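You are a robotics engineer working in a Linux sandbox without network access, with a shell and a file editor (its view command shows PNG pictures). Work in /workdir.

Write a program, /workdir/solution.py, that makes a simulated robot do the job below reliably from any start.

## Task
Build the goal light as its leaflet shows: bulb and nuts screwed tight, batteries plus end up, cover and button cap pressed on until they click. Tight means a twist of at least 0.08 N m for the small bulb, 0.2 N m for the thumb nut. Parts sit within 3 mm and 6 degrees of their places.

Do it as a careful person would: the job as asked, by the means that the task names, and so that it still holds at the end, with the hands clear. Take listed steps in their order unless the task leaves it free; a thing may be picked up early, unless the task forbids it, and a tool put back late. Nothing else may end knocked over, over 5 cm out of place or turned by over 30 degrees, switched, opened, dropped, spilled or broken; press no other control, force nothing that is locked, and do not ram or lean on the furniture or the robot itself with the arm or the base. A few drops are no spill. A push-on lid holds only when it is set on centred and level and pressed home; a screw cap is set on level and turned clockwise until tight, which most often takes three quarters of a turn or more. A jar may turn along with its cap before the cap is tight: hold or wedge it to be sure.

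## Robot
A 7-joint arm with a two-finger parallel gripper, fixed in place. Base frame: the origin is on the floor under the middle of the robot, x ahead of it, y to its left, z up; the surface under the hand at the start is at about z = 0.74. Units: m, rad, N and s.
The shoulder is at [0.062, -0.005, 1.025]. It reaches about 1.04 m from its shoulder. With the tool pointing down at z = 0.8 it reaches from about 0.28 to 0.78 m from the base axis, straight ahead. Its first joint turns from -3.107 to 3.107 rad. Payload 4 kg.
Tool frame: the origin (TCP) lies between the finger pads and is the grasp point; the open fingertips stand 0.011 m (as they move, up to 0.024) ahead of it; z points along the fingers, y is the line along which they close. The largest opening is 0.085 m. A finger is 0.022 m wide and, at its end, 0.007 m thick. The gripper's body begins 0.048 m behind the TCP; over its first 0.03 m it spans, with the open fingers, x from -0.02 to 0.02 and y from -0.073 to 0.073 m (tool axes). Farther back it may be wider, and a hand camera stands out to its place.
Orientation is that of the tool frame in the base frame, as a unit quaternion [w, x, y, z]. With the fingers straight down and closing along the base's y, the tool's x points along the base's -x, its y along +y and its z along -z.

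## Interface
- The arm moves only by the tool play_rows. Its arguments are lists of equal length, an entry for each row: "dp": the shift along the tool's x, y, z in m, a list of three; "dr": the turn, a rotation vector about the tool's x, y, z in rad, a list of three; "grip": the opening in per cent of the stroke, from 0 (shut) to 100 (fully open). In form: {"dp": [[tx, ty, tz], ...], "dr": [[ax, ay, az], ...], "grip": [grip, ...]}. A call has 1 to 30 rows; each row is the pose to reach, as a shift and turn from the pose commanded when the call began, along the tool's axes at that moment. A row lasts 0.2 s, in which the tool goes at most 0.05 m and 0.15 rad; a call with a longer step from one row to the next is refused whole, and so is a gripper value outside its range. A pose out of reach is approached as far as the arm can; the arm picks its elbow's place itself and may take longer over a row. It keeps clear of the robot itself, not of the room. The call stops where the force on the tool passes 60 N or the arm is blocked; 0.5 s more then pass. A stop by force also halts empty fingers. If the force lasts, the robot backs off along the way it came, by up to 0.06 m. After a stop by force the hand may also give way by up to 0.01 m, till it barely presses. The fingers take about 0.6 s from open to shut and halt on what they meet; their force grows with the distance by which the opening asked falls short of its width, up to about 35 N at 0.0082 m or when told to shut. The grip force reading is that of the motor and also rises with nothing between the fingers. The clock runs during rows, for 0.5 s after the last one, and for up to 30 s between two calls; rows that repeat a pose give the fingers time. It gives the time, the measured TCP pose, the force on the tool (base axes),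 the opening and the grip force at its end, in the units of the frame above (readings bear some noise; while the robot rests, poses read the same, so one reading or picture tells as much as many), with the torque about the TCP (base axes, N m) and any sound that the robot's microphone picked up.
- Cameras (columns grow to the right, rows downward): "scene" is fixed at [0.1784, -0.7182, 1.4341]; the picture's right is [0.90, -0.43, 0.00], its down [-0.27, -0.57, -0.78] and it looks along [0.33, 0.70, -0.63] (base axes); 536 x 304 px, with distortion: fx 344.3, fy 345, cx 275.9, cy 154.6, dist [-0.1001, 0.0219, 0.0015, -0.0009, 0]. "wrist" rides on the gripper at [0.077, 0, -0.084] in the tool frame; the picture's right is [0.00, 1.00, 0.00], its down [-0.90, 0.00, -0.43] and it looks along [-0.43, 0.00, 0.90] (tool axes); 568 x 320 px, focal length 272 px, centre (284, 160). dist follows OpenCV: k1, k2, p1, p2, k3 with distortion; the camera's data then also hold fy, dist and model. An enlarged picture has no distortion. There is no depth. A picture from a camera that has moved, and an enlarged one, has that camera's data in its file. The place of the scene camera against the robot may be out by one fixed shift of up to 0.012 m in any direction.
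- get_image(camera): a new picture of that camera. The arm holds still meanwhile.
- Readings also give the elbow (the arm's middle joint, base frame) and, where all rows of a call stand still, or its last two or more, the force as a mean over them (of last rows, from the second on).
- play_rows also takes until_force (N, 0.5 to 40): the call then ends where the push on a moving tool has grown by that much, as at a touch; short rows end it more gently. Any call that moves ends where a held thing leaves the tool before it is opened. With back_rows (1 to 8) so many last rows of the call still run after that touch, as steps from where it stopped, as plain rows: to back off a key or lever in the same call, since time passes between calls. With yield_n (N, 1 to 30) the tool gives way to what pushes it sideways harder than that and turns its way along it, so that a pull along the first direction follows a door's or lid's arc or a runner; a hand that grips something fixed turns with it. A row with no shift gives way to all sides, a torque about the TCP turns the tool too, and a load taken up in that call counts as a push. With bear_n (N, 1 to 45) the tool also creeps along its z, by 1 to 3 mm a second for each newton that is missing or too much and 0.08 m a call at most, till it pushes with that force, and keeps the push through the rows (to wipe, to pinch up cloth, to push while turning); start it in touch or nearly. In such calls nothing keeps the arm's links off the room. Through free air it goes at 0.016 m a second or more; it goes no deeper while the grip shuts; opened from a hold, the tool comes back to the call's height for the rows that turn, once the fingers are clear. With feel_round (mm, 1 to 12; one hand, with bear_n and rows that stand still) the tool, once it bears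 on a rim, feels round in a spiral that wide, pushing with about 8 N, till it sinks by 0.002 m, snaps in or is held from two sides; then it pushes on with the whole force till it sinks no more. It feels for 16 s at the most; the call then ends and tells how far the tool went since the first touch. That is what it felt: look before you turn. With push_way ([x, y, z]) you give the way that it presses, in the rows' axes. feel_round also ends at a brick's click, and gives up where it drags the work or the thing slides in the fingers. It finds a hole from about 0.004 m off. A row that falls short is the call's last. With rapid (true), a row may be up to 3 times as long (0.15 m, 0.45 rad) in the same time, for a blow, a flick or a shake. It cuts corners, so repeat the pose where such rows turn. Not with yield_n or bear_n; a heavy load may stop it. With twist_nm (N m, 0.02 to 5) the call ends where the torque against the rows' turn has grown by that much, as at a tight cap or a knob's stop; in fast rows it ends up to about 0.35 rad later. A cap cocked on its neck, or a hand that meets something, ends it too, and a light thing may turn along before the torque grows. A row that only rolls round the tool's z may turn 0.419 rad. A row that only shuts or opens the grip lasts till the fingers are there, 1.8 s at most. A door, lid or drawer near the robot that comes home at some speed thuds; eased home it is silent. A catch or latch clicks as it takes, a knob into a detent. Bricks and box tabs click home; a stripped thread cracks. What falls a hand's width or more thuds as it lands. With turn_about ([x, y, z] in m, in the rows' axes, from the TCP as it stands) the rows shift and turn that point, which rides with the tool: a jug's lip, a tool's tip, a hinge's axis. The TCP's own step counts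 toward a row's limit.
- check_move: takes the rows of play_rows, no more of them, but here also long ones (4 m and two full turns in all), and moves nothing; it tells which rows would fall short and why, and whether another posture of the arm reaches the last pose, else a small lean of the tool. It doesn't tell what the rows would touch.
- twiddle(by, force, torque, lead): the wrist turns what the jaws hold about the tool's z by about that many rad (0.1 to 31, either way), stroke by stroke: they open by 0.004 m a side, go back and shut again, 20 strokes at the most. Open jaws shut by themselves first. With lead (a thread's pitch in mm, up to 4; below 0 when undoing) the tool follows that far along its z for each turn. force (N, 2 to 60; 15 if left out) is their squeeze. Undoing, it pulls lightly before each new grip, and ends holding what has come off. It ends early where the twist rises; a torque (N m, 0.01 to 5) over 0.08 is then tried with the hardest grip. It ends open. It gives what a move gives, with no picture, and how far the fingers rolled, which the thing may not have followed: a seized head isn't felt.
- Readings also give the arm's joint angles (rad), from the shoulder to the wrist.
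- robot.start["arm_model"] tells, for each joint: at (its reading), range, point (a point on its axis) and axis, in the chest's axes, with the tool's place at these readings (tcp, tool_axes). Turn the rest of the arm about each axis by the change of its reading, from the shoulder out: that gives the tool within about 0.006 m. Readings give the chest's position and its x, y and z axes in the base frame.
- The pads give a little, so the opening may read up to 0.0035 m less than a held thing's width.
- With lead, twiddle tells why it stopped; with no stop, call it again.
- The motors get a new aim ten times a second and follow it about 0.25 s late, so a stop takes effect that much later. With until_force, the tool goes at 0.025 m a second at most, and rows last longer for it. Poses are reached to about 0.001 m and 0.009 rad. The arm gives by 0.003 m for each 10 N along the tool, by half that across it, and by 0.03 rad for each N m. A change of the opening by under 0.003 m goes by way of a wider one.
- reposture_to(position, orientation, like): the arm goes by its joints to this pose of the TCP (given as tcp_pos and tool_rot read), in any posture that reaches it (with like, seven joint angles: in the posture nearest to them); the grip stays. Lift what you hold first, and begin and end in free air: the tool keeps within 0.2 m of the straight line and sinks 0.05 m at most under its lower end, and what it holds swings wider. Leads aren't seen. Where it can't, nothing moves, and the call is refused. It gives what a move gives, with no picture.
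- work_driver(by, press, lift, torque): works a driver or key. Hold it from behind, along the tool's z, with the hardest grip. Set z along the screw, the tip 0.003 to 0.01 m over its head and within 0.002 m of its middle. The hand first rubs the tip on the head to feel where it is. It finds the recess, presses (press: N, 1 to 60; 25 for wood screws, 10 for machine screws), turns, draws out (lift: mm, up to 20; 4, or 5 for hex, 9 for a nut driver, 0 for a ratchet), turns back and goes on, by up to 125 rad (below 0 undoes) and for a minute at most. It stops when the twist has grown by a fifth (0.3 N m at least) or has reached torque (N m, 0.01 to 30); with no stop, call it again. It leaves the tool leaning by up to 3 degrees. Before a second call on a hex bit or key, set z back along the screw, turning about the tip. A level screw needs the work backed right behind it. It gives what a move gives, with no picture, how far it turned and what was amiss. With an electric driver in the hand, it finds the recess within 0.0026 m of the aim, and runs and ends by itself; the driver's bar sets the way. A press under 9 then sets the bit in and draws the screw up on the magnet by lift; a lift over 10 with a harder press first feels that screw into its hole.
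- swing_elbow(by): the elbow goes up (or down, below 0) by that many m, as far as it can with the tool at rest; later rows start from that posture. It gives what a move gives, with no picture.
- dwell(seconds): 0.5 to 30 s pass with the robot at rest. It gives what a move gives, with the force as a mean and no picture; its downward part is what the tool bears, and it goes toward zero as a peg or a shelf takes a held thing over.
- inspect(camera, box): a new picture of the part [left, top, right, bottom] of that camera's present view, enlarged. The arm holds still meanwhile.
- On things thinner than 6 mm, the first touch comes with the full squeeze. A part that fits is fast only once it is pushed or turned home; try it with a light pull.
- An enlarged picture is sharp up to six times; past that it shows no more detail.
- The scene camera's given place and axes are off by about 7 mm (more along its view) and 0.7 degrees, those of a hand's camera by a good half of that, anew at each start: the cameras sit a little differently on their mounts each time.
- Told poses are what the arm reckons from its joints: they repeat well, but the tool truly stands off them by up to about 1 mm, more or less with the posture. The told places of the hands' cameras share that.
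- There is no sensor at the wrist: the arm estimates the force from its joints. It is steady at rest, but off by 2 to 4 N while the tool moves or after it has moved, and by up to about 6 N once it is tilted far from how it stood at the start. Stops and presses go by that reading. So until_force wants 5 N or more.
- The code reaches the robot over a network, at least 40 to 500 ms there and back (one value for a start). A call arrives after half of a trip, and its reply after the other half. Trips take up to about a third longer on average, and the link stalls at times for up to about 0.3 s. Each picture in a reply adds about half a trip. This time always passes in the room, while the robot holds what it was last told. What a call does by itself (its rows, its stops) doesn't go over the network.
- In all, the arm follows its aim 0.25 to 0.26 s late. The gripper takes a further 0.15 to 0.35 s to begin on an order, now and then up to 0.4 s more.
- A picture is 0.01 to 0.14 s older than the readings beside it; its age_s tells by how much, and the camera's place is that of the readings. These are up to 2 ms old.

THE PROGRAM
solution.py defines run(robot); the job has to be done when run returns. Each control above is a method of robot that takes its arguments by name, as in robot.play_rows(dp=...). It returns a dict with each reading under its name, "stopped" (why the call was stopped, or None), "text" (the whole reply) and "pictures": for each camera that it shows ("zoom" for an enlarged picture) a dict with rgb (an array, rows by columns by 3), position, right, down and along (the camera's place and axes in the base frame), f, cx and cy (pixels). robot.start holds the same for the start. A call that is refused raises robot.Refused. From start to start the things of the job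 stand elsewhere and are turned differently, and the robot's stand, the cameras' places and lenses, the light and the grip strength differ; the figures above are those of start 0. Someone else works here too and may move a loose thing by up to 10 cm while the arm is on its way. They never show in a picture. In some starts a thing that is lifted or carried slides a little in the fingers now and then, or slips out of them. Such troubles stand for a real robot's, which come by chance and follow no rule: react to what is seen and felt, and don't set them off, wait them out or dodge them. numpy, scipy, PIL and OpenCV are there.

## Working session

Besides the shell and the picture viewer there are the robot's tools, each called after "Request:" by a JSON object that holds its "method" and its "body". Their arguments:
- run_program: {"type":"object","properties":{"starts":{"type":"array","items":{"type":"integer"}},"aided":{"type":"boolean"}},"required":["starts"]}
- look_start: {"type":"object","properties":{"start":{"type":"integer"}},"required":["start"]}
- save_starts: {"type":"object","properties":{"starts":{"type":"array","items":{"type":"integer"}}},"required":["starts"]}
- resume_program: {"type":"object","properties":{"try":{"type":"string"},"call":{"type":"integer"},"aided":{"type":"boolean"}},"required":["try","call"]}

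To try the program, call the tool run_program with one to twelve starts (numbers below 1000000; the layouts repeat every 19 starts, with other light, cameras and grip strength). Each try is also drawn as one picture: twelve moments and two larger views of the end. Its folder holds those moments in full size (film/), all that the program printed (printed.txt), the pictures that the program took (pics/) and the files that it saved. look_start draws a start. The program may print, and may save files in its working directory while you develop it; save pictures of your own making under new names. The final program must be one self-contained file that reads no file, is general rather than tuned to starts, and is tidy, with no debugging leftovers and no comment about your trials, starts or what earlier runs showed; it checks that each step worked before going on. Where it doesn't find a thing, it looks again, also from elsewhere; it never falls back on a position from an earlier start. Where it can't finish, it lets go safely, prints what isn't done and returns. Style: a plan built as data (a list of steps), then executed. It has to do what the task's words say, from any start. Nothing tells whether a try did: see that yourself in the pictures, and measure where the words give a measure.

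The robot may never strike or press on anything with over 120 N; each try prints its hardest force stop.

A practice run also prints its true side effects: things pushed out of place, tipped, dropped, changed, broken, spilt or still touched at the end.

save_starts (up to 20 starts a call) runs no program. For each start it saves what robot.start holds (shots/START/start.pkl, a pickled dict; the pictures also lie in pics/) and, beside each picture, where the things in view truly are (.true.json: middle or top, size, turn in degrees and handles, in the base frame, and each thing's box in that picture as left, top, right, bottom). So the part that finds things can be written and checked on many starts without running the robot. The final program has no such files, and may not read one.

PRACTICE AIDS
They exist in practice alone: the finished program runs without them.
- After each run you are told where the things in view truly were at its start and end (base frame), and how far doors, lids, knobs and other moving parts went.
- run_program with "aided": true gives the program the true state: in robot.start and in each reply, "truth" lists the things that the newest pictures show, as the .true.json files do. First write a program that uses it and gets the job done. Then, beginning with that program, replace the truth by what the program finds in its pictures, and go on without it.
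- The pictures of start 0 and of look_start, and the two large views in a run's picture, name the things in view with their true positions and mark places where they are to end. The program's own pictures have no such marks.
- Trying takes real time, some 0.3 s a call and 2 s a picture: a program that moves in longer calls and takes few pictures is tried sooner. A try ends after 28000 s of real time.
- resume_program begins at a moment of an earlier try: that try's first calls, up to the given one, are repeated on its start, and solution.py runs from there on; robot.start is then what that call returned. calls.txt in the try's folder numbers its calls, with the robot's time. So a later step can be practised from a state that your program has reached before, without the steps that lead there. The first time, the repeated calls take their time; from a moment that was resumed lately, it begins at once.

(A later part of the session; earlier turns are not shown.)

```bash
cd /workdir; cat src/e_bench.py
```

```text
# ---------------------------------------------------------------- the table

CELL = 3.0
GRID = np.stack(np.meshgrid(np.arange(270, 1020, CELL), np.arange(-660, 840, CELL), indexing="ij"), -1)
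ON_TABLE = (4, 4, 0, 0, 0, 0.1)
SURE = 1.0     # the merit from which a thing counts as found beyond doubt


def level(height):
    return np.dstack([GRID, np.full(GRID.shape[:2], TABLE + height)])


def layers(views, colour, height):
    """For each view, the colour of the grid's cells at this height and whether it shows them."""
    pixels = [view.project(level(height)) for view in views]
    return (np.array([view.sample(view.colour(colour), p) for view, p in zip(views, pixels)]),
            np.array([view.sample(view.clear, p) > 0.99 for view, p in zip(views, pixels)]))


def chart(views, colour, height):
    shares, shown = layers(views, colour, height)
    return ((shares * shown).sum(0) / np.maximum(shown.sum(0), 1)).astype(np.float32)


def opened(mask):
    return cv2.morphologyEx(mask.astype(np.uint8), cv2.MORPH_OPEN, np.ones((3, 3)))


def find_base(views, parts):
    """The base, from the largest purple patch and then from its edges."""
    purple = opened(chart(views, BASE.colour, PLATE) > 0.4)
    patches = cv2.findContours(purple, cv2.RETR_EXTERNAL, cv2.CHAIN_APPROX_NONE)[0]
    if patches:
        columns, rows = max(patches, key=cv2.contourArea)[:, 0].T
        corners = cv2.boxPoints(cv2.minAreaRect(GRID[rows, columns].astype(np.float32)))
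        x, y = min(corners[1] - corners[0], corners[2] - corners[1], key=norm)
        middle = BASE_SHAPE.middle * (1, 1, 0)
        poses = [pose((*corners.mean(0), TABLE), turn(0, 0, atan2(y, x) + half + off)) @ pose(-middle)
                 for half in (0, pi) for off in (-0.06, -0.03, 0, 0.03, 0.06)]
        base = search(views, Thing(BASE, poses[0], parts), poses, 24, step=3)
        if fit(views, base, ON_TABLE, reach=4) > 0.25:
            return base
    raise Mishap("the base is not to be seen")


def calibrate(views, base):
    """Corrects the camera's mount and the base's place from views of the base from three sides."""
    places = np.hstack([search([view], base, [base.pose], 22).pose[:2, 3] for view in views])
    rows = np.vstack([np.hstack([np.eye(2), -view.tool[:2, :2]]) for view in views])
    x, y, forward, sideways = np.linalg.lstsq(rows, places, rcond=None)[0]
    base.pose[:2, 3] = x, y
    views[0].camera.mount = views[0].camera.mount @ pose(CAMERA[:3, :3].T @ (forward, sideways, 0))
    return [fit(views, base, (10, 10, 0, 0, 0, 0.05), reach=reach, mount=(4, 4, 4, 0.01, 0.01, 0.01))
            for reach in (6, 4, 2.5)][-1]


def likelihood(views, kind):
    """For each cell, how much the colours round it are those of this kind standing there."""
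    total = 0
    for colour, height, inner, outer, weight in kind.cues:
        ticks = np.arange(-(outer // CELL), outer // CELL + 1) * CELL
        distance = np.hypot(ticks, ticks[:, None])
        ring = ((distance >= inner) & (distance <= outer)).astype(np.float32)
        total = total + weight * cv2.filter2D(chart(views, colour, height), -1, ring / ring.sum())
    return total


def peaks(values, count):
    """The places and values of the highest local maxima."""
    tops = np.argwhere((values >= cv2.dilate(values, np.ones((9, 9)))) & (values > 0.1))
    best = sorted(map(tuple, tops), key=lambda cell: -values[cell])[:count]
    return [(GRID[cell], values[cell]) for cell in best]


def resting(kind, place, headings, fall=(0, 0)):
    """The poses, one for each heading, of a thing that rests with its middle over the place."""
    thing = Thing(kind, pose(axes=turn(0, fall[0], 0) @ turn(0, 0, fall[1])))
    frame = shifted(thing.pose, (*-thing.middle[:2], -thing.floor))
    return [pose(place, turn(0, 0, angle)) @ frame for angle in headings]


def measure(views, thing, others, span, turns=0):
    """Corrects the place and heading of a thing at rest; returns its edges' support."""
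    turning = bool(thing.kind.period or slant(thing.pose) > 0.5)
    reach = norm(thing.corners[:, :2] - thing.middle[:2], axis=1).max()
    angles = 2.5 / reach * np.arange(-turns * turning, turns * turning + 1)
    poses = [turned(thing.pose, turn(0, 0, angle), thing.middle) for angle in angles]
    thing.pose = search(views, thing, poses, span, others, step=1.5).pose
    return fit(views, thing, (4, 4, 0, 0, 0, 0.1 * turning), others, reach=3)


def likelier(plain, other, margin):
    """Of two accounts, each a thing and its support, the plain one unless the other is clearly better."""
    return other if other[1] > plain[1] + margin else plain


def follow_base(view, base, others):
    """The base as a picture shows it, and its support; it may have been nudged."""
    seen = base.at(base.pose), search([view], base, [base.pose], 4.5, others, step=1.5)
    return likelier(*[(thing, fit([view], thing, (3, 3, 0, 0, 0, 0.01), others)) for thing in seen], 0.04)


def twists(thing):
    """The thing's pose, turned a little either way about its own axis."""
    angles = np.arange(-14, 15) * 1.5 / thing.shape.radius if thing.kind.period else [0]
    return [thing.pose @ pose(axes=turn(0, 0, angle)) for angle in angles]


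def follow_load(view, held, others, lifted=True, swing=0.3):
    """The part in the hand as a picture shows it, and its support.

    The closing fingers may push it aside; once it is lifted it may slide down, twist or swing.
    """
    closing = view.tool[:3, 1]
    axes = np.column_stack([np.cross(closing, -UP), closing, -UP])
    span, ways, freedom = (4, axes[:, 2:], (0.2, 0.4, 2)) if lifted else (2, axes[:, :2], (1.5, 1, 0.2))
    slid = search([view], held, twists(held), span, others, ways, step=1)
    slid_edges = fit([view], slid, (*freedom, 0.005, 0.005, 0.02), others, axes, reach=1.2)

    pinch = apply(view.tool, (0, 0, fingertip(view.opening) - PINCH))
    span, step = (9, 1.5) if swing < 0.5 else (18, 3)
    poses = [raised(turned(held.pose, turn(*closing * angle), pinch), -span / 2)
             for angle in np.arange(-swing, swing + 0.01, 0.04 * step)]
    swung = search([view], held, poses, span, others, axes[:, ::2], step)
    swung = search([view], swung, twists(swung), 3, others, axes[:, ::2], 1.5)
    swung_edges = fit([view], swung, (3, 1, 3, 0.01, 0.1, 0.03), others, axes, reach=step)
    rel = lambda t: np.r_[axes.T @ (t.pose - held.pose)[:3, 3], 100 * (axes.T @ rotvec(t.pose @ inv(held.pose)))[1:]].round(1)  #D
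    note("   load", slid_edges, rel(slid), "|", swung_edges, rel(swung), view.opening, "SWUNG" * int(swung_edges > slid_edges + 0.12), things=[slid, swung])  #D
    return likelier((slid, slid_edges), (swung, swung_edges * (swung.distance(pinch) < 6)), 0.12)


def find_in_seat(view, step, base, others):
    """The step's part as a picture shows it in its seat or askew on it, if it is there."""
    poses = [base.pose @ step.seat(height) for height in np.arange(step.home, step.rim + 1, 1.5)]
    part, turning = Thing(step.kind, poses[0]), 0.08 * bool(step.kind.period)
    inside = search([view], part, poses, 0, others, step=1.5)
    edges = fit([view], inside, (0.6, 0.6, 3, 0.03, 0.03, turning), others)
    askew = search([view], part, poses[1::2], 9, others, step=1.5)
    askew_edges = fit([view], askew, (3, 3, 3, 0.15, 0.15, 2 * turning), others, reach=4)
    possible = askew.floor > TABLE + step.home - 2
    rel = lambda t: np.r_[(inv(poses[0]) @ t.pose)[:3, 3], 100 * rotvec(inv(poses[0]) @ t.pose)].round(1)  #D
    note("   seat", edges, rel(inside), "|", askew_edges, rel(askew), tint([view], inside, others), things=[inside, askew])  #D
    part, edges = likelier((inside, edges), (askew, askew_edges * possible), 0.15)
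    return part if edges > 0.4 and tint([view], part, others) > 0.15 else None


class Bench:
    """What is known of the things on the table."""

    def __init__(self):
        self.base = None
        self.loose = []
        self.mistaken = []       # things that a closer look did not bear out
        self.clutter = np.empty((0, 3))
        self.area = None         # the part of the table that the kit was spread over

    def things(self, but=None):
        return [thing for thing in (self.base, *self.loose) if thing and thing is not but]

    def obstacles(self, but=None):
        """Points on everything, or on everything that rises above the floor of this one thing."""
        points = np.vstack([self.clutter] + [thing.hull for thing in self.things(but)])
        return points[points[:, 2] > but.floor + 1] if but else points

    def recognise(self, views):
        """Finds the loose things of the kit, and charts whatever else stands on the table."""
        known, self.loose = self.loose, []
        ground = cv2.blur(chart(views, "foreign", 10), (51, 51)) < 0.7
        ground &= self.base.distance(level(10)) > 8
        candidates = [self.judge(views, thing.kind, [thing.pose], 3, 1) for thing in known]
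        candidates += self.standing(views, ground.copy())
        self.accept(candidates, SURE)
        self.accept(candidates + list(self.fallen(views, ground)), 0.75)
        note("   found", *[f"{t.kind.name[-5:]}:{t.merit:.2f}" + "L" * int(slant(t.pose) > 0.5) + "P" * int(t.floor > 750) for t in self.loose], things=self.things())  #D
        if self.area is None:
            self.area = cv2.convexHull(np.float32([thing.middle[:2] for thing in self.things()]))[:, 0]
        self.chart_clutter(views)

    def standing(self, views, ground):
        """Candidates for the things that stand on the table."""
        for kind in filter(self.missing, LOOSE_KINDS):
            for place, cue in peaks(likelihood(views, kind) * ground, kind.count + 5):
                poses = resting(kind, (*place, TABLE), np.arange(0, kind.period or 0.1, 0.13))
                thing = self.judge(views, kind, poses, 12, cue)
                yield thing
                if thing.merit > 1.15:
                    ground &= thing.distance(level(10)) > 3

    def fallen(self, views, ground):
        """Candidates for missing parts that have toppled, or have dropped onto the base."""
        plate = (self.base.distance(level(10)) < 0) & ~self.base.holds(level(PLATE + 4))
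        for thing in self.loose:
            ground &= thing.distance(level(10)) > 5
        for kind in filter(self.missing, LOOSE_KINDS):
            size = int(max(kind.shape.height, 24) / CELL)
            for floor, region, falls in ((0, ground, kind.falls), (PLATE, plate, ((0, 0), *kind.falls))):
                shares = np.minimum(*[chart(views, name, floor + 15) for name in (kind.colour, "foreign")])
                blobs = cv2.blur(shares * region, (size, size)) - 1.5 * cv2.blur(shares, (2 * size, 2 * size))
                for (place, cue), fall in product(peaks(3 * blobs, 4), falls):
                    span = 2 * pi if fall[0] else kind.period or 0.1
                    for headings in np.array_split(np.arange(0, span, 0.16), ceil(span / pi)):
                        poses = resting(kind, (*place, TABLE + floor), headings, fall)
                        yield self.judge(views, kind, poses, 21, cue)

    def missing(self, kind, least=0.0):
        """How many of this kind have not been found with at least this merit."""
        return kind.count - sum(thing.kind is kind and thing.merit > least
                                for thing in (*self.base.parts, *self.loose))

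    def judge(self, views, kind, poses, span, cue):
        """The thing that fits best near these poses, with the merit of its edges and colour."""
        thing, others = Thing(kind, poses[0]), self.things()
        views = [view for view in views if view.shows(thing.hull).mean() > 0.3]
        thing = search(views, thing, poses, span, others, step=3)
        edges, colour = measure(views, thing, others, span=0), tint(views, thing, others)
        doubts = sum(wrong.kind is kind and norm(wrong.pose - thing.pose) < 12 for wrong in self.mistaken)
        remote = ramp(norm(thing.middle - self.base.middle), 420, 600)
        looks = edges + 0.4 * ramp(colour, 0.03, 0.35) + 0.1 * (colour - 0.7) + 0.2 * min(cue, 1)
        return replace(thing, merit=looks - 0.25 * doubts - 0.2 * remote)

    def accept(self, candidates, least):
        for thing in sorted(candidates, key=lambda thing: -thing.merit):
            alone = all(other.distance(thing.middle) > 3 for other in self.loose)
            alone &= not any(thing.overlaps(other) for other in self.things())
            if thing.merit > least and alone and self.missing(thing.kind):
                self.loose.append(thing)

    def chart_clutter(self, views):
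        """Carves out the space through which some view sees the table; the rest may be filled."""
        filled = (chart(views, "foreign", 10) > 0.6) & (GRID[..., 0] > self.area[:, 0].min() - 10)
        for thing in self.things():
            filled &= thing.distance(level(10)) > 12
        filled, tops = opened(filled) > 0, level(0)
        for height in range(10, 280, 20):
            shares, shown = layers(views, "foreign", height)
            filled &= opened(filled & ~(shown & (shares < 0.3)).any(0)) > 0
            tops[filled, 2] = TABLE + height + 15
        tops = tops[::3, ::3].reshape(-1, 3)
        self.clutter = tops[tops[:, 2] > TABLE]

    def unchanged(self, view, near):
        """Whether the loose things near this point that the picture shows are still in their places."""
        nudges = 2.0 * np.array(list(product((-1, 0, 1), (-1, 0, 1), (0,))))
        return all(support([view], thing, self.things(thing), 1.0, nudges).max() > 0.2
                   for thing in self.loose if thing.distance(near) < 130
                   and view.in_sight(thing.corners + 3 * UP, self.things(thing)).all())
```

```bash
cd /workdir; cat src/f_grasps.py src/h_plan.py
```

```text
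# ---------------------------------------------------------------- ways to take hold

@dataclass
class Grasp:
    grip: Grip
    spin: float      # the turn about the part's own axis, which leaves it looking the same
    lean: float      # of the hand against the part, about the closing line
    opening: float = STROKE
    direct: bool = False     # whether the part can go straight onto its seat

    def poses(self, thing):
        """The pose of the hand, and of the part in it."""
        grip, part = self.grip, thing.pose @ pose(axes=turn(0, 0, self.spin))
        tips = fingers(grip.width, -50)
        hold = (pose((0, 0, grip.tips + PINCH), hand_axes(grip.yaw, self.lean))
                @ pose((0, 0, PINCH - fingertip(grip.width))))
        if abs(self.lean) < 1:
            hold = backed(hold, max(0, 2 - lowest(hold, tips, 0)))
        frame = backed(part @ hold, max(0, 2 - lowest(part @ hold, tips, thing.floor)))
        return frame, inv(frame) @ part

    def above(self, thing, gap, at_least=0):
        """The hand drawn back till its fingertips are this far over the thing."""
        frame = self.poses(thing)[0]
        height = max(thing.corners[:, 2].max() - TABLE + gap, -at_least * frame[2, 2])
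        return within_reach(backed(frame, height - lowest(frame, fingers(self.opening, -50))))


def workable(frame, opening, floor):
    """Whether the hand is upright enough for its housing to stay off the floor."""
    return frame[2, 2] < -np.cos(0.95) and lowest(frame, hand(opening)[6:], floor) > 8


def setting_down(load, opening):
    """The hand pose over the origin that rests its load on the table, as upright as may be."""
    lean = atan2(load.pose[0, 2], -load.pose[2, 2])
    for tipped in sorted({0, *(side * fall[0] for fall in load.kind.falls for side in (-1, 1))}, key=abs):
        axes = hand_axes(0, lean - tipped)
        part = load.carried(pose(axes=axes))
        frame = pose((*-part.middle[:2], TABLE - part.floor), axes)
        if workable(frame, opening, TABLE):
            return frame
    return None


def grasps(thing, points, grips, leans):
    """The ways of taking the thing that the arm reaches and that touch nothing else, best first.

    Each comes with the slant in which the thing could then be set down.
    """
    ranked = []
    for grip, spin in product(grips, np.arange(0, 2 * pi - 0.01, thing.kind.period or pi / 24)):
        closing = thing.pose[:3, :3] @ turn(0, 0, spin + grip.yaw)[:, 1]
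        if abs(closing[2]) > (0.07 if not thing.kind.period else 0.2):
            continue
        for lean in leans:
            if (thing.pose[:3, :3] @ hand_axes(spin + grip.yaw, lean))[2, 2] > -0.5:
                continue
            frame, hold = Grasp(grip, spin, lean).poses(thing)
            if not (workable(frame, grip.width, thing.floor) and reachable(frame)):
                continue
            down = setting_down(Thing(thing.kind, hold), grip.width)
            if down is None or overreach(raised(frame, 25)) > 0:
                continue
            tilt = max(norm(split(frame)[0]), norm(split(down)[0]))
            for spare in (18, 9):
                opening = min(grip.width + spare, STROKE)
                room = min(clearance([frame], opening, points), clearance([frame], grip.width, points), 14)
                cost = 6 * tilt + 0.7 * abs(roll(frame)) + 2 * (opening - grip.width < 12)
                ranked.append((cost - room, room, slant(down @ hold), Grasp(grip, spin, lean, opening)))
    return [entry[1:] for entry in sorted(ranked, key=lambda entry: entry[0])]


def seat_grasp(thing, points):
    """The best grasp from which the part can go straight onto its seat, if there is a good one."""
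    options = grasps(thing, points, thing.kind.grips[:1], (0,))
    return next((replace(grasp, direct=True) for room, _, grasp in options if room > 3), None)


def righting_grasp(thing, points):
    """The best grasp from which a toppled part can be set down more upright, if there is one."""
    options = grasps(thing, points, thing.kind.grips, np.arange(-3.1, 3.2, 0.1))
    return next((grasp for room, left, grasp in options if room > 3 and left < slant(thing.pose) - 0.5), None)


def carrying_grasp(thing, points):
    """The best of all grasps, to take the part to a better place."""
    options = grasps(thing, points, thing.kind.grips, np.arange(-3.1, 3.2, 0.1))
    if not options or options[0][0] < -2:
        raise Mishap(f"there is no way to take hold of the {thing.kind.name}")
    return options[0][2]


def best_grasp(thing, points):
    return seat_grasp(thing, points) or righting_grasp(thing, points) or carrying_grasp(thing, points)


def free_spot(bench, load, opening, near):
    """A pose in which the hand can set its load down on the table, to be taken again well."""
    points, down = bench.obstacles(), setting_down(load, opening)
    if down is None:
        raise Mishap(f"the {load.kind.name} cannot be set down as it is held")
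    next_grasp = seat_grasp if slant(down @ load.pose) < 0.5 else righting_grasp
    places = [place for place in GRID[::6, ::6].reshape(-1, 2)
              if 400 < norm(place) < 690 and cv2.pointPolygonTest(bench.area, tuple(place), True) > -10
              and bench.base.distance(np.array([*place, TABLE + 10])) > 30]
    room = {tuple(place): norm(points[:, :2] - place, axis=1).min() for place in places}
    wanted = load.shape.radius + 50
    for place in sorted(room, key=lambda p: norm(near - p) / 10 - min(room[p], wanted))[:60]:
        frames = [pose((*place, 0), turn(0, 0, yaw)) @ down for yaw in np.arange(0, 2 * pi, pi / 8)]
        for frame in sorted(frames, key=lambda frame: abs(roll(frame))):
            if (reachable(frame) and reachable(backed(frame, 60)) and clearance([frame], opening, points, load) > 12
                    and next_grasp(load.carried(frame), points)):
                return frame
    raise Mishap("there is no free spot on the table")
# ---------------------------------------------------------------- the plan

ATTEMPTS = 8
BULB_THREAD = Screw(pitch=3, swing=1.2, strokes=6, tight=0.11, firm=0.14)
NUT_THREAD = Screw(pitch=1, swing=0.49, strokes=40, tight=0.23, firm=0.33)
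PLAN = [
    Step("screw in the bulb", BULB, (0, 0), pi, (70, 52), rim=44, entry=37, home=28.5, screw=BULB_THREAD),
    Step("set the reflector", REFLECTOR, (0, 0), -pi / 2, (90, 52), rim=44, entry=28, home=28),
    Step("set the lens", LENS, (0, 0), pi, (98, 44), rim=35, entry=28, home=28),
    Step("set the guard", GUARD, (0, 0), pi / 2, (134, 48), rim=39.5, entry=28, home=28),
    Step("screw on the first nut", NUT, STUDS[0], 1.5 * pi, (72, 49), rim=39.5, entry=38, home=31.5, screw=NUT_THREAD),
    Step("screw on the second nut", NUT, STUDS[1], 0.5 * pi, (72, 49), rim=39.5, entry=38, home=31.5, screw=NUT_THREAD),
    Step("put in the first battery", BATTERY, CELLS[0], pi / 2, (85, 66), rim=58, entry=30, home=30),
    Step("put in the second battery", BATTERY, CELLS[1], pi / 2, (95, 66), rim=58, entry=30, home=30),
    Step("press on the cover", COVER, HOLDER, pi / 2, (94, 66), rim=58, entry=50.5, home=48, click=True),
    Step("press on the button cap", CAP, BUTTON, pi, (70, 50), rim=40.5, entry=36, home=32.5, click=True),
]


def attempt(robot, name, action, *arguments):
    """Does something, again after each mishap; returns whether it worked in the end."""
    for _ in range(ATTEMPTS):
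        try:
            note("==", name)  #D
            action(*arguments)
            return True
        except (Mishap, robot.Refused) as mishap:
            note("!!!!")  #D
            print(f"While trying to {name}: {mishap}.")
    return False


def run(robot):
    builder, todo = Builder(robot), list(PLAN)
    attempt(robot, "get ready", builder.arm.reposture, HOME)
    while todo and attempt(robot, todo[0].name, builder.install, todo[0]):
        todo.pop(0)
        checkpoint(builder, todo)  #D
    attempt(robot, "withdraw", builder.withdraw)
    for step in todo:
        print(f"Not done: {step.name}.")
```

```bash
cd /workdir; cat src/g_builder.py
```

```text
# ---------------------------------------------------------------- the work

STATIONS = ((510, 100, 0.12), (510, -180, 0.12), (720, -160, 0.44),
            (720, 110, 0.44), (720, 380, 0.44), (510, 380, 0.12))
HOME = pose((520, 60, 1050), hand_axes(pi))
NUDGES = ((0, 0), (0, 0), (1, 0), (-1, 0), (0, 1), (0, -1), (2, 0), (-2, 0))


@dataclass(frozen=True)
class Screw:
    pitch: float
    swing: float     # the hand turns this far to either side, which keeps it clear of other parts
    strokes: int     # quick strokes with a light grip before the tightening
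    tight: float     # N m that it has to withstand
    firm: float      # N m for the last stroke, as far as the fingers can give that


@dataclass(frozen=True)
class Step:
    """Heights are those of the part's underside above the table."""
    name: str
    kind: Kind
    at: tuple
    heading: float
    looks: tuple     # heights at which the part is lined up by eye
    rim: float       # where it lands if it misses
    entry: float     # how far it goes in by itself
    home: float
    screw: Screw = None
    click: bool = False

    def seat(self, height):
        swing = self.screw.swing if self.screw else 0
        return pose((*self.at, height), turn(0, 0, self.heading + swing))


class Builder:
    def __init__(self, robot):
        self.arm = Arm(robot)
        self.camera = Camera(self.arm)
        self.bench = Bench()
        self.load = None         # the part in the hand, in the tool frame
        self.surveys = 0
        self.calibrated = False
        self.unsure = True       # whether the table has to be looked over before going on
        self.begun = None        # the last step whose part was carried to its seat

    @property
    def held(self):
        return self.load.carried(self.arm.pose)

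    # ------------------------------------------------------------ getting about

    def travel(self, goal, opening=None):
        """Up, across and down again, just high enough to clear what stands in the way."""
        start, points = self.arm.aim, self.bench.obstacles()
        widest = max(self.arm.opening, opening or 0)
        bodies = hand(widest) + [self.load] * bool(self.load)
        for height in np.arange(max(start[2, 3], goal[2, 3]), 1125, 12):
            leave = within_reach(raised(start, height - start[2, 3]))
            arrive = within_reach(backed(goal, height - goal[2, 3]))
            way = [leave] + path(leave, arrive, 20)
            if all(lowest(frame, bodies) > 25 and clearance([frame], widest, points, self.load) > 14
                   for frame in way):
                break
        self.arm.move(leave, pace=25)
        if not self.load:
            self.arm.raise_elbow()
        self.arm.move(arrive, goal, grip=opening)

    # ------------------------------------------------------------ looking

    def survey(self):
        """Looks over the whole table, each time from somewhat different places."""
        phase = 2.4 * self.surveys
        shift = 35 * min(self.surveys, 1) * np.array([np.cos(phase) - 0.5, np.sin(phase)])
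        self.surveys += 1
        views = []
        for x, y, lean in STATIONS:
            axes = hand_axes(pi, lean)
            eye = (*np.add((x, y), shift), TABLE + 430)
            station = within_reach(pose(eye - axes @ CAMERA[:3, 3], axes))
            if views:
                self.arm.raise_elbow()
                self.arm.move(station)
            else:
                self.travel(station, opening=0)
            views.append(self.camera.look())
        if self.camera.wood is None:
            self.camera.wood = np.median([view.chroma()[0][20:180] for view in views], (0, 1, 2))
        self.bench.base = find_base(views, self.bench.base.parts if self.bench.base else ())
        if not self.calibrated:
            self.calibrate()
            for view in views:
                view.hide_fingers()
        self.bench.recognise(views)

    def calibrate(self):
        base, views = self.bench.base, []
        for yaw, high in ((1, 1), (0.5, 1), (0.5, 0), (1, 0), (1.5, 0), (1.5, 1)):
            station = pose((0, -60 * high, 94 + 140 * high), hand_axes(yaw * pi))
            self.arm.move(base.pose @ station, grip=STROKE)
            views.append(self.camera.look(base.corners if high else apply(base.pose, arc(55, PLATE)[:, :3])))
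        self.calibrated = calibrate(views, base) > 0.7
        note("   calibrated", self.calibrated, base.pose[:2, 3], self.camera.mount[:3, 3])  #D
        _REC.log[0][1]["camera"] = self.camera.mount, self.camera.wood  #D
        if not self.calibrated:
            self.camera.mount = np.eye(4)
            raise Mishap("the views of the base do not agree")

    def confirm(self, thing, span, turns):
        """Takes a close look at a loose thing, which corrects its place; returns by how much."""
        view, others = self.camera.look(thing.corners), self.bench.things(thing)
        expected = thing.at(thing.pose)
        edges = measure([view], thing, others, span, turns)
        note("   confirm", thing.kind.name, thing.pose[:2, 3], edges, norm(thing.corners - expected.corners, axis=1).max(), things=[thing])  #D
        if edges < 0.4:
            self.bench.mistaken.append(expected)
            self.bench.loose.remove(thing)
            raise Mishap(f"no {thing.kind.name} is where one was expected")
        return norm(thing.corners - expected.corners, axis=1).max()

    def watch_base(self, step, part):
        """A picture of the seat and its part, which corrects the place of the base."""
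        base = self.bench.base
        around = apply(base.pose, arc(42, PLATE, step.at)[:, :3])
        view = self.camera.look(np.vstack([part.corners, around]))
        seen, edges = follow_base(view, base, [part])
        note("   base", edges, (seen.pose @ step.seat(0) - base.pose @ step.seat(0))[:2, 3], 1e3 * heading(seen.pose), things=[seen])  #D
        if edges < 0.3:
            raise Mishap("the base is not where it was")
        base.pose = seen.pose
        return view

    def watch_load(self, view, lifted=True):
        """Corrects the pose of the part in the hand."""
        part, edges = follow_load(view, self.held, self.bench.things(), lifted)
        if edges < 0.3:
            raise Mishap(f"the {part.kind.name} is not in the fingers as it should be")
        self.load.pose = inv(self.arm.pose) @ part.pose

    def view_seat(self, step):
        """The part as it is seen in or on its seat, if it is there."""
        expected = Thing(step.kind, self.bench.base.pose @ step.seat(step.home))
        view = self.watch_base(step, expected)
        return find_in_seat(view, step, self.bench.base, self.bench.things())

    def sits(self, step, part, highest):
        """Whether the part is centred, level and rightly turned in its seat, and low enough."""
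        off = inv(self.bench.base.pose @ step.seat(highest)) @ part.pose
        return norm(off[:2, 3]) < 2.5 and off[2, 3] < 2.2 and norm(rotvec(off)) < 0.085

    # ------------------------------------------------------------ taking and putting down

    def fetch(self, kind):
        """Takes a part so that it can go onto its seat, by way of a free spot if need be."""
        for _ in range(5):
            choice = [thing for thing in self.bench.loose if thing.kind is kind]
            if not choice:
                raise Mishap(f"no {kind.name} is to be seen")
            base = self.bench.base
            thing = min(choice, key=lambda thing: (thing.merit < SURE, norm(thing.middle - base.middle)))
            grasp = self.approach(thing)
            self.take(thing, grasp)
            if grasp.direct:
                return
            self.put_down()
        raise Mishap(f"the {kind.name} could not be stood within easy reach")

    def approach(self, thing):
        """Brings the open hand right over the thing, measuring it on the way; returns the grasp."""
        for _ in range(3):
            grasp = best_grasp(thing, self.bench.obstacles(thing))
            note("  take", thing.kind.name, "slant", slant(thing.pose), "lean", grasp.lean, "roll", roll(grasp.poses(thing)[0]), "open", grasp.opening, "room", clearance([grasp.poses(thing)[0]], grasp.opening, self.bench.obstacles(thing)), "direct" * grasp.direct)  #D
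            self.travel(grasp.above(thing, 50, at_least=150), grasp.opening)
            if self.confirm(thing, span=9, turns=12) < 4:
                break
        if not self.bench.unchanged(self.camera.look(), thing.middle):
            raise Mishap("something has been moved")
        self.arm.move(grasp.above(thing, 14))
        self.confirm(thing, span=6, turns=2)
        self.arm.move(grasp.above(thing, 5))
        return grasp

    def take(self, thing, grasp):
        arm, (frame, hold) = self.arm, grasp.poses(thing)
        if arm.touch(frame, force=9, pace=5):
            raise Mishap(f"the fingers met something on their way to the {thing.kind.name}")
        arm.set_grip(grasp.grip.width - grasp.grip.squeeze)
        note("   closed", arm.opening, (arm.pose - frame)[:3, 3])  #D
        if not -4 < arm.opening - grasp.grip.width < 2 or norm((arm.pose - frame)[:3, 3]) > 3.5:
            arm.set_grip(grasp.opening)
            raise Mishap(f"the fingers did not close on the {thing.kind.name}")
        self.bench.loose.remove(thing)
        arm.sounds.clear()
        self.load = Thing(thing.kind, inv(arm.pose) @ frame @ hold)
        self.load.pose[1, 3] = 0
        self.watch_load(self.camera.look(self.held.corners), lifted=False)

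    def let_go(self, spare=9.0):
        part, self.load = self.held, None
        self.arm.set_grip(self.arm.opening + spare + 2)
        return part

    def put_down(self):
        """Rests the part in the hand on a free spot of the table."""
        frame = free_spot(self.bench, self.load, self.arm.opening + 12, self.arm.pose[:2, 3])
        spare = lowest(frame, fingers(self.arm.opening, -50)) - 1
        self.travel(raised(frame, 30))
        self.arm.touch(raised(frame, -np.clip(spare, 3, 20)), force=5, pace=2)
        part = self.let_go()
        note("  put down", part.pose[:3, 3], slant(part.pose), part.floor)  #D
        if slant(part.pose) < 0.5:
            part.pose = pose(part.pose[:3, 3], turn(0, 0, heading(part.pose)))
        self.bench.loose.append(part.at(raised(part.pose, TABLE - part.floor)))

    def empty_hand(self):
        """Draws the hand up a little, and puts down whatever is still between the fingers."""
        lift = np.clip(TABLE + 190 - self.arm.aim[2, 3], 1, 60)
        self.arm.move(within_reach(raised(self.arm.aim, lift)), pace=15)
        if self.arm.opening < self.arm.grip + 1.5:
            self.load = None
        if self.load:
            part, edges = follow_load(self.camera.look(), self.held, self.bench.things(), swing=pi)
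            if edges > 0.4:
                self.load.pose = inv(self.arm.pose) @ part.pose
            self.put_down()

    # ------------------------------------------------------------ fitting

    def over_seat(self, step, height, nudge=(0, 0)):
        """The hand pose that holds the part at this height over its seat."""
        return self.bench.base.pose @ step.seat(height) @ inv(self.load.pose) @ pose((*nudge, 0))

    def line_up(self, step, height, nudge=(0, 0)):
        self.watch_load(self.watch_base(step, self.held))
        goal = self.over_seat(step, height, nudge)
        if norm(split(goal)[0]) > 0.25 or not reachable(goal):
            raise Mishap(f"the {step.kind.name} has swung too far in the fingers")
        self.arm.settle(goal, self.load.pose[:3, 3])

    def insert(self, step):
        """Brings the part over its seat and lowers it till it is in."""
        self.begun = step
        self.travel(self.over_seat(step, step.looks[0]))
        for height in step.looks[1:]:
            self.line_up(step, height)
        for nudge in NUDGES:
            self.line_up(step, step.rim + 2.5, nudge)
            height = np.inf
            while self.held.pose[2, 3] - TABLE < height - 0.4:
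                height = self.held.pose[2, 3] - TABLE
                touched = self.arm.touch(raised(self.arm.aim, step.entry - 1.5 - height), force=7)
                note("   down", touched, self.held.pose[2, 3] - TABLE, (self.held.pose - self.bench.base.pose @ step.seat(0))[:2, 3], self.arm.sounds)  #D
                if self.held.pose[2, 3] - TABLE < step.entry + 1.5:
                    return self.held
            self.arm.move(raised(self.arm.aim, step.looks[-1] - height), pace=10)
        raise Mishap(f"the {step.kind.name} does not go in")

    def screw(self, step, part):
        """Runs the part down its thread in quick strokes, then tightens it."""
        arm, screw, grip = self.arm, step.screw, step.kind.grips[0]
        axis, sweep = part.pose[:3, 3], 2 * screw.swing
        if self.load:
            arm.move(turned(arm.aim, turn(0, 0, -sweep), axis))
            self.let_go(spare=7)
        height = (step.entry + step.home) / 2 + grip.tips + fingertip(grip.width)
        start = pose((*axis[:2], TABLE + height), hand_axes(heading(self.bench.base.pose @ step.seat(0))))
        wide, light = grip.width + 9, grip.width - 3
        arm.move(start, grip=wide)
        angles = np.linspace(0, sweep, ceil(sweep / 0.4) + 1)
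        rows = [(angle, light) for angle in angles] + [(angle, wide) for angle in angles[::-1]]
        count = int(screw.strokes * ramp(axis[2] - TABLE, step.home, step.entry - 1))
        batch = 30 // len(rows)
        for done in range(1, count, batch):
            strokes = rows * min(batch, count - done)
            stopped = arm.play([arm.aim @ pose(axes=turn(0, 0, angle)) for angle, _ in strokes],
                               [opening for _, opening in strokes])
            if stopped:
                raise Mishap(f"the turning was cut short ({stopped})")

        def tighten(torque):
            arm.move(raised(start, (step.home - step.entry) / 2 + 0.5), grip=wide)
            stopped = arm.twiddle(by=sweep - 0.08, force=15, torque=torque, lead=screw.pitch)
            note("   twiddle", torque, stopped[:9], arm.sounds)  #D
            return "twist" in stopped

        if not any(tighten(screw.tight) for _ in range(12)):
            raise Mishap(f"the {step.kind.name} does not come tight")
        tighten(screw.firm)

    def click(self, step, part):
        """Presses the part home, with the fingertips on its top if the grip is not enough."""
        arm = self.arm
        if self.load:
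            if not arm.heard("snap"):
                arm.touch(raised(arm.aim, TABLE + step.home - 7 - part.pose[2, 3]), force=16, pace=0.8)
                note("   pressed", self.held.pose[2, 3] - TABLE, arm.sounds)  #D
            part = self.let_go()
        for force in (25, 40):
            if not arm.heard("snap"):
                above = pose(part.pose[:3, 3] + UP * (part.shape.height + fingertip(0) + 8), arm.aim[:3, :3])
                arm.move(above)
                arm.set_grip(0)
                arm.touch(raised(above, -32), force=force, pace=1.0)
                note("   pressed on top", arm.pose[2, 3] - fingertip(0) - part.shape.height - TABLE, arm.sounds)  #D
        if not arm.heard("snap"):
            raise Mishap(f"the {step.kind.name} does not click")

    def viewpoint(self, step, axes):
        """A hand pose right over the seat, with the fingertips clear of the part in it."""
        top = step.seat(step.home + step.kind.shape.height + 45)
        return within_reach(pose((self.bench.base.pose @ top)[:3, 3], axes))

    def left_in_seat(self, step):
        """After a mishap: the part if it is in its seat; if it lies askew there, it counts as loose."""
        grip = step.kind.grips[0]
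        axes = (self.bench.base.pose @ step.seat(0))[:3, :3] @ hand_axes(grip.yaw)
        self.travel(self.viewpoint(step, axes), min(grip.width + 18, STROKE))
        known, self.bench.loose = self.bench.loose, []
        part = self.view_seat(step)
        self.bench.loose = [thing for thing in known if not part or part.distance(thing.middle) > 0]
        if part and self.sits(step, part, step.entry):
            return part
        self.bench.loose += [part] * bool(part)
        return None

    def install(self, step):
        part = None
        if self.unsure:
            self.empty_hand()
            self.survey()
            if self.begun is step and self.bench.missing(step.kind, SURE):
                part = self.left_in_seat(step)
        self.unsure = True
        if not part:
            self.fetch(step.kind)
            part = self.insert(step)
        try:
            if step.screw:
                self.screw(step, part)
            elif step.click:
                self.click(step, part)
        finally:
            if self.load:
                self.let_go()
        self.arm.move(self.viewpoint(step, self.arm.aim[:3, :3]), pace=25)
        part = self.view_seat(step)
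        if not (part and self.sits(step, part, step.home)):
            raise Mishap(f"the {step.kind.name} does not sit in its place")
        self.bench.base.parts += (Thing(step.kind, step.seat(step.home)),)
        self.unsure = False

    def withdraw(self):
        self.empty_hand()
        self.travel(HOME)
```

```bash
cd /workdir; rm -rf /tmp/src_023; cp -r src /tmp/src_023; python3 tools/build.py final; wc -l solution.py; cat tools/build.py; cat dev/stress.py; cat tools/load.py; cat /tmp/a.py
```

```text
1515 lines
1515 solution.py
import glob,sys,re
src=''.join(open(f).read().rstrip('\n')+'\n\n\n' for f in sorted(glob.glob('/workdir/src/[a-z]_*.py')))
if 'final' in sys.argv:
    src=''.join(l for l in src.splitlines(True) if not l.rstrip().endswith('#D')).rstrip('\n')+'\n'
else:
    for f in sys.argv[1:]: src+=open(f).read()
    src+=open('/workdir/tools/devtail.py').read()
open('/workdir/solution.py','w').write(src); compile(src,'s','exec'); print(len(src.splitlines()),'lines')

# ---- practice only: lets parts fall on purpose, to exercise the recovery
import random as _random
_DROP = dict(left=None, done=set(), step=None)
_FAR = 420
_take, _play, _install = Builder.take, Arm.play, Builder.install
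def _take2(self, thing, grasp):
    _DROP["left"] = None
    _take(self, thing, grasp)
    if _DROP["step"] not in _DROP["done"] and (grasp.direct or _random.random() < 0.3):
        _DROP["left"] = _random.uniform(30, _FAR)
def _play2(self, poses, grips=None, **options):
    if _DROP["left"] is None or options or (grips and grips[0] != self.grip):
        if grips and grips[0] != self.grip: _DROP["left"] = None
        return _play(self, poses, grips, **options)
    run = np.cumsum([norm((b - a)[:3, 3]) for a, b in zip([self.aim] + poses, poses)])
    if run[-1] < _DROP["left"]:
        _DROP["left"] -= run[-1]
        return _play(self, poses, grips)
    k, grip = int(np.searchsorted(run, _DROP["left"])), self.grip
    rows = (poses + [poses[-1]] * 4)[:k + 4]
    _DROP["left"] = None; _DROP["done"].add(_DROP["step"])
    _play(self, rows, [grip] * k + [self.opening + 7] * 4)
    note("  DROP at", self.pose[:3, 3], self.sounds)
    _play(self, [self.aim], [grip])
    return "practice drop"
def _install2(self, step):
    _DROP["step"] = step.name
    _install(self, step)
Builder.take, Arm.play, Builder.install = _take2, _play2, _install2
PLAN = [replace(s, screw=None, home=37.5) if s.kind is NUT else s for s in PLAN]
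def run(robot):
    _random.seed(int(robot.start["pictures"]["scene"]["rgb"].sum()))
    builder = Builder(robot)
    builder.arm.reposture(HOME)
    for step in PLAN:
        if not attempt(robot, step.name, builder.install, step):
            print("FAILED", step.name)
    attempt(robot, "withdraw", builder.withdraw)
import glob,pickle,types
_src=''.join(open(f).read() for f in sorted(glob.glob('/workdir/src/[a-z]_*.py')))
exec(compile(_src,'main','exec'))
np.set_printoptions(suppress=True,precision=2,linewidth=200)
def mkview(cam,item,opening=85):
    n,p,q,c=item[:4]
    return View(cam,c,pose(np.array(p)*1e3,Rotation.from_quat([*q[1:],q[0]]).as_matrix()),item[4] if len(item)>4 else opening)
def overlay(v,things,others=(),sc=1.5,gamma=0.8,mask=True):
    im=cv2.resize(((v.image/255).clip(0,1)**gamma*255).astype(np.uint8),None,fx=sc,fy=sc,interpolation=cv2.INTER_CUBIC)
    if mask:
        cs,_=cv2.findContours(cv2.resize((v.clear<.5).astype(np.uint8),im.shape[1::-1]),cv2.RETR_LIST,cv2.CHAIN_APPROX_NONE); cv2.drawContours(im,cs,-1,(0,255,255),1)
    for t in things:
        for u in (v.contour(t,[o for o in (*things,*others) if o is not t])[1]+.5)*sc-.5: cv2.circle(im,(int(round(u[0])),int(round(u[1]))),1,(0,255,0),-1)
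    return im
def sheet(ims,cols,fn='/workdir/view/a.png'):
    H=max(i.shape[0] for i in ims); W=max(i.shape[1] for i in ims); rows=(len(ims)+cols-1)//cols
    M=np.zeros((rows*H,cols*W,3),np.uint8)
    for k,i in enumerate(ims):
        r,c=divmod(k,cols); M[r*H:r*H+i.shape[0],c*W:c*W+i.shape[1]]=i
    cv2.imwrite(fn,M[:,:,::-1])
def unpack(o):
    if isinstance(o,dict) and o.get('pictures'):
        o=dict(o); o['pictures']={k:{**v,'rgb':cv2.imdecode(np.frombuffer(v['rgb'],np.uint8),cv2.IMREAD_UNCHANGED)} for k,v in o['pictures'].items()}
    return o
def readlog(run): return pickle.load(open(glob.glob(f'/workdir/runs/{run}*/log.pkl')[0],'rb'))
def logviews(log,cam):
    "call index -> View"
    out={}
    for i,(name,kw,o) in enumerate(log):
        if isinstance(o,str): continue
        if 'tcp_pos' in o:
            w,x,y,z=o['tool_rot']; tool=pose(1e3*np.array(o['tcp_pos']),Rotation.from_quat((x,y,z,w)).as_matrix()); op=1e3*o['opening']
        if name in('get_image','inspect') and kw['camera']=='wrist':
            out[i]=View(cam,list(unpack(o)['pictures'].values())[0],tool,op)
    return out
def note(*a,things=()): print(*[np.round(x,2).tolist() if isinstance(x,(np.ndarray,float,np.floating)) else x for x in a])

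KINDS={k.name:k for k in (*LOOSE_KINDS,BASE)}
def logcam(log):
    cam=Camera(None); cam.mount,cam.wood=log[0][1]['camera']; return cam
def traced(log,k): return [(what,[Thing(KINDS[n],p) for n,p in ts]) for i,what,ts in log[0][1].get('trace',[]) if i==k]
def show(run,ks,cols=3,sc=0.9,pick=lambda ts:ts[:1],fn='/workdir/view/a.png'):
    log=readlog(run); V=logviews(log,logcam(log)); ims=[]
    for k in ks:
        k=max(j for j in V if j<=k); im=overlay(V[k],[t for w,ts in traced(log,k) for t in pick(ts)],sc=sc,mask=False)
        cv2.putText(im,str(k),(4,16),0,0.55,(255,255,0),2); ims.append(im)
    sheet(ims,cols,fn)
from load import *
from scipy.optimize import least_squares
data=[]
for run,ks in (('022_start13',[146,149,243,246,340,343]),('022_start16',[123,144]),('022_start10',range(100,135)),('022_start12',range(100,140))):
    log=readlog(run); V=logviews(log,logcam(log))
    for k in ks:
        for w,ts in traced(log,k):
            if w=='confirm' and ts[0].kind is GUARD: data.append((V[k],ts[0]))
print(len(data))
pickle.dump([(v.image,) for v,t in data[:1]],open('/tmp/x.pkl','wb'))
def kind(prof,rings,n=12,off=0,r=1.5):
    rods=[[polar(rr,a,z) for rr,z in prof] for a in np.arange(6)*pi/3+pi/6]
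    rods+=[[polar(rr,a,z) for a in np.arange(n+1)*2*pi/n+off] for rr,z in rings]
    return Kind('w',Shape([Wires(r,*rods)],arc(.1,0)),'pale',())
K=kind([(38,3.5),(38,68),(32,84),(20,95),(10,99)],[(38,35),(38,68)])
ims=[overlay(v,[Thing(K,t.pose)],sc=1.2,mask=False) for v,t in (data[1],data[2])]
sheet(ims,2)
```

Request:
{"method": "run_program", "body": {"starts": [100,101]}}

```text
start 100: the program ran to its end; ended at 1069 s after 438 calls; force stops 0; side effects: none; picture: runs/024_start100/film.png
truly, at the start (base frame, m): lamp reflector middle [0.441, 0.394, 0.768], turned 180.0 degrees; red lens middle [0.864, 0.328, 0.786], turned 158.0 degrees; wire guard middle [0.617, 0.391, 0.798], turned 98.0 degrees; blue battery middle [0.672, -0.199, 0.765], turned 6.0 degrees; blue battery middle [0.779, -0.292, 0.765], turned 89.0 degrees; small bulb middle [0.493, 0.211, 0.764], turned -76.0 degrees; thumb nut middle [0.723, 0.036, 0.747], turned -13.0 degrees; thumb nut middle [0.494, -0.126, 0.747], turned 156.0 degrees; battery cover middle [0.578, -0.335, 0.758], turned 96.0 degrees; yellow button cap middle [0.612, -0.192, 0.749], turned 60.0 degrees; neck spring middle [0.6, -0.485, 0.855], turned to 0.0 degrees (shut 0.0, open 10.0); tiny puck middle [0.585, -0.41, 0.745], turned -90.0 degrees; goalie body middle [0.594, -0.485, 0.786], turned -90.0 degrees; goal light base middle [0.62, 0.037, 0.769], turned -90.0 degrees
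truly, at the end (base frame, m): red lens middle [0.618, 0.085, 0.814], turned 151.0 degrees; wire guard middle [0.619, 0.085, 0.826], turned 90.0 degrees; thumb nut middle [0.618, 0.155, 0.779], turned 50.0 degrees; thumb nut middle [0.619, 0.015, 0.779], turned 86.0 degrees; battery cover middle [0.649, -0.057, 0.807], turned 90.0 degrees; yellow button cap middle [0.587, -0.057, 0.781], turned 82.0 degrees; goal light base middle [0.619, 0.037, 0.769], turned -90.0 degrees; bulb rest middle [0.585, 0.235, 0.749], turned -90.0 degrees; goal light leaflet middle [0.861, 0.023, 0.873], turned -89.0 degrees
truly, parts that move: neck spring turns from 0 (shut) to 10 (open) degrees: 0 at the start, 0 to 0 on the way, 0 at the end
While trying to screw in the bulb: no bulb is where one was expected.
While trying to set the reflector: the reflector does not sit in its place.

start 101: the program ran to its end; ended at 1087 s after 469 calls; force stops 0; side effects: none; picture: runs/024_start101/film.png
truly, at the start (base frame, m): lamp reflector middle [0.662, 0.235, 0.768], turned 36.0 degrees; red lens middle [0.848, 0.307, 0.786], turned 91.0 degrees; wire guard middle [0.444, 0.227, 0.798], turned -88.0 degrees; blue battery middle [0.722, -0.094, 0.765], turned -130.0 degrees; blue battery middle [0.662, -0.236, 0.765], turned -113.0 degrees; small bulb middle [0.843, 0.14, 0.764], turned 165.0 degrees; thumb nut middle [0.589, -0.298, 0.747], turned -19.0 degrees; thumb nut middle [0.759, -0.372, 0.747], turned 146.0 degrees; battery cover middle [0.672, -0.354, 0.758], turned -71.0 degrees; yellow button cap middle [0.385, -0.273, 0.749], turned 55.0 degrees; goal light base middle [0.62, -0.013, 0.769], turned -90.0 degrees; bulb rest middle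 [0.585, 0.185, 0.749], turned -90.0 degrees
truly, at the end (base frame, m): red lens middle [0.618, 0.035, 0.814], turned 115.0 degrees; wire guard middle [0.619, 0.035, 0.826], turned -90.0 degrees; blue battery middle [0.688, -0.16, 0.753], turned 120.0 degrees; blue battery middle [0.647, -0.091, 0.795], turned 179.0 degrees; thumb nut middle [0.619, 0.105, 0.779], turned 109.0 degrees; thumb nut middle [0.618, -0.035, 0.779], turned 85.0 degrees; battery cover middle [0.672, -0.354, 0.758], turned -71.0 degrees; yellow button cap middle [0.385, -0.273, 0.749], turned 55.0 degrees; goal light base middle [0.618, -0.012, 0.769], turned -90.0 degrees; bulb rest middle [0.585, 0.185, 0.749], turned -90.0 degrees
truly, parts that move: neck spring turns from 0 (shut) to 10 (open) degrees: 0 at the start, 0 to 0 on the way, 0 at the end
While trying to screw on the first nut: a move was cut short (stopped in row 8: the held thing left the tool; the commanded pose is now the measured one).
While trying to put in the second battery: a move was cut short (stopped in row 10: the held thing left the tool; the commanded pose is now the measured one).
While trying to put in the second battery: there is no way to take hold of the battery.
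While trying to put in the second battery: there is no way to take hold of the battery.
While trying to put in the second battery: there is no way to take hold of the battery.
While trying to put in the second battery: there is no way to take hold of the battery.
While trying to put in the second battery: there is no way to take hold of the battery.
While trying to put in the second battery: there is no way to take hold of the battery.
While trying to put in the second battery: there is no way to take hold of the battery.
Not done: put in the second battery.
Not done: press on the cover.
Not done: press on the button cap.
```

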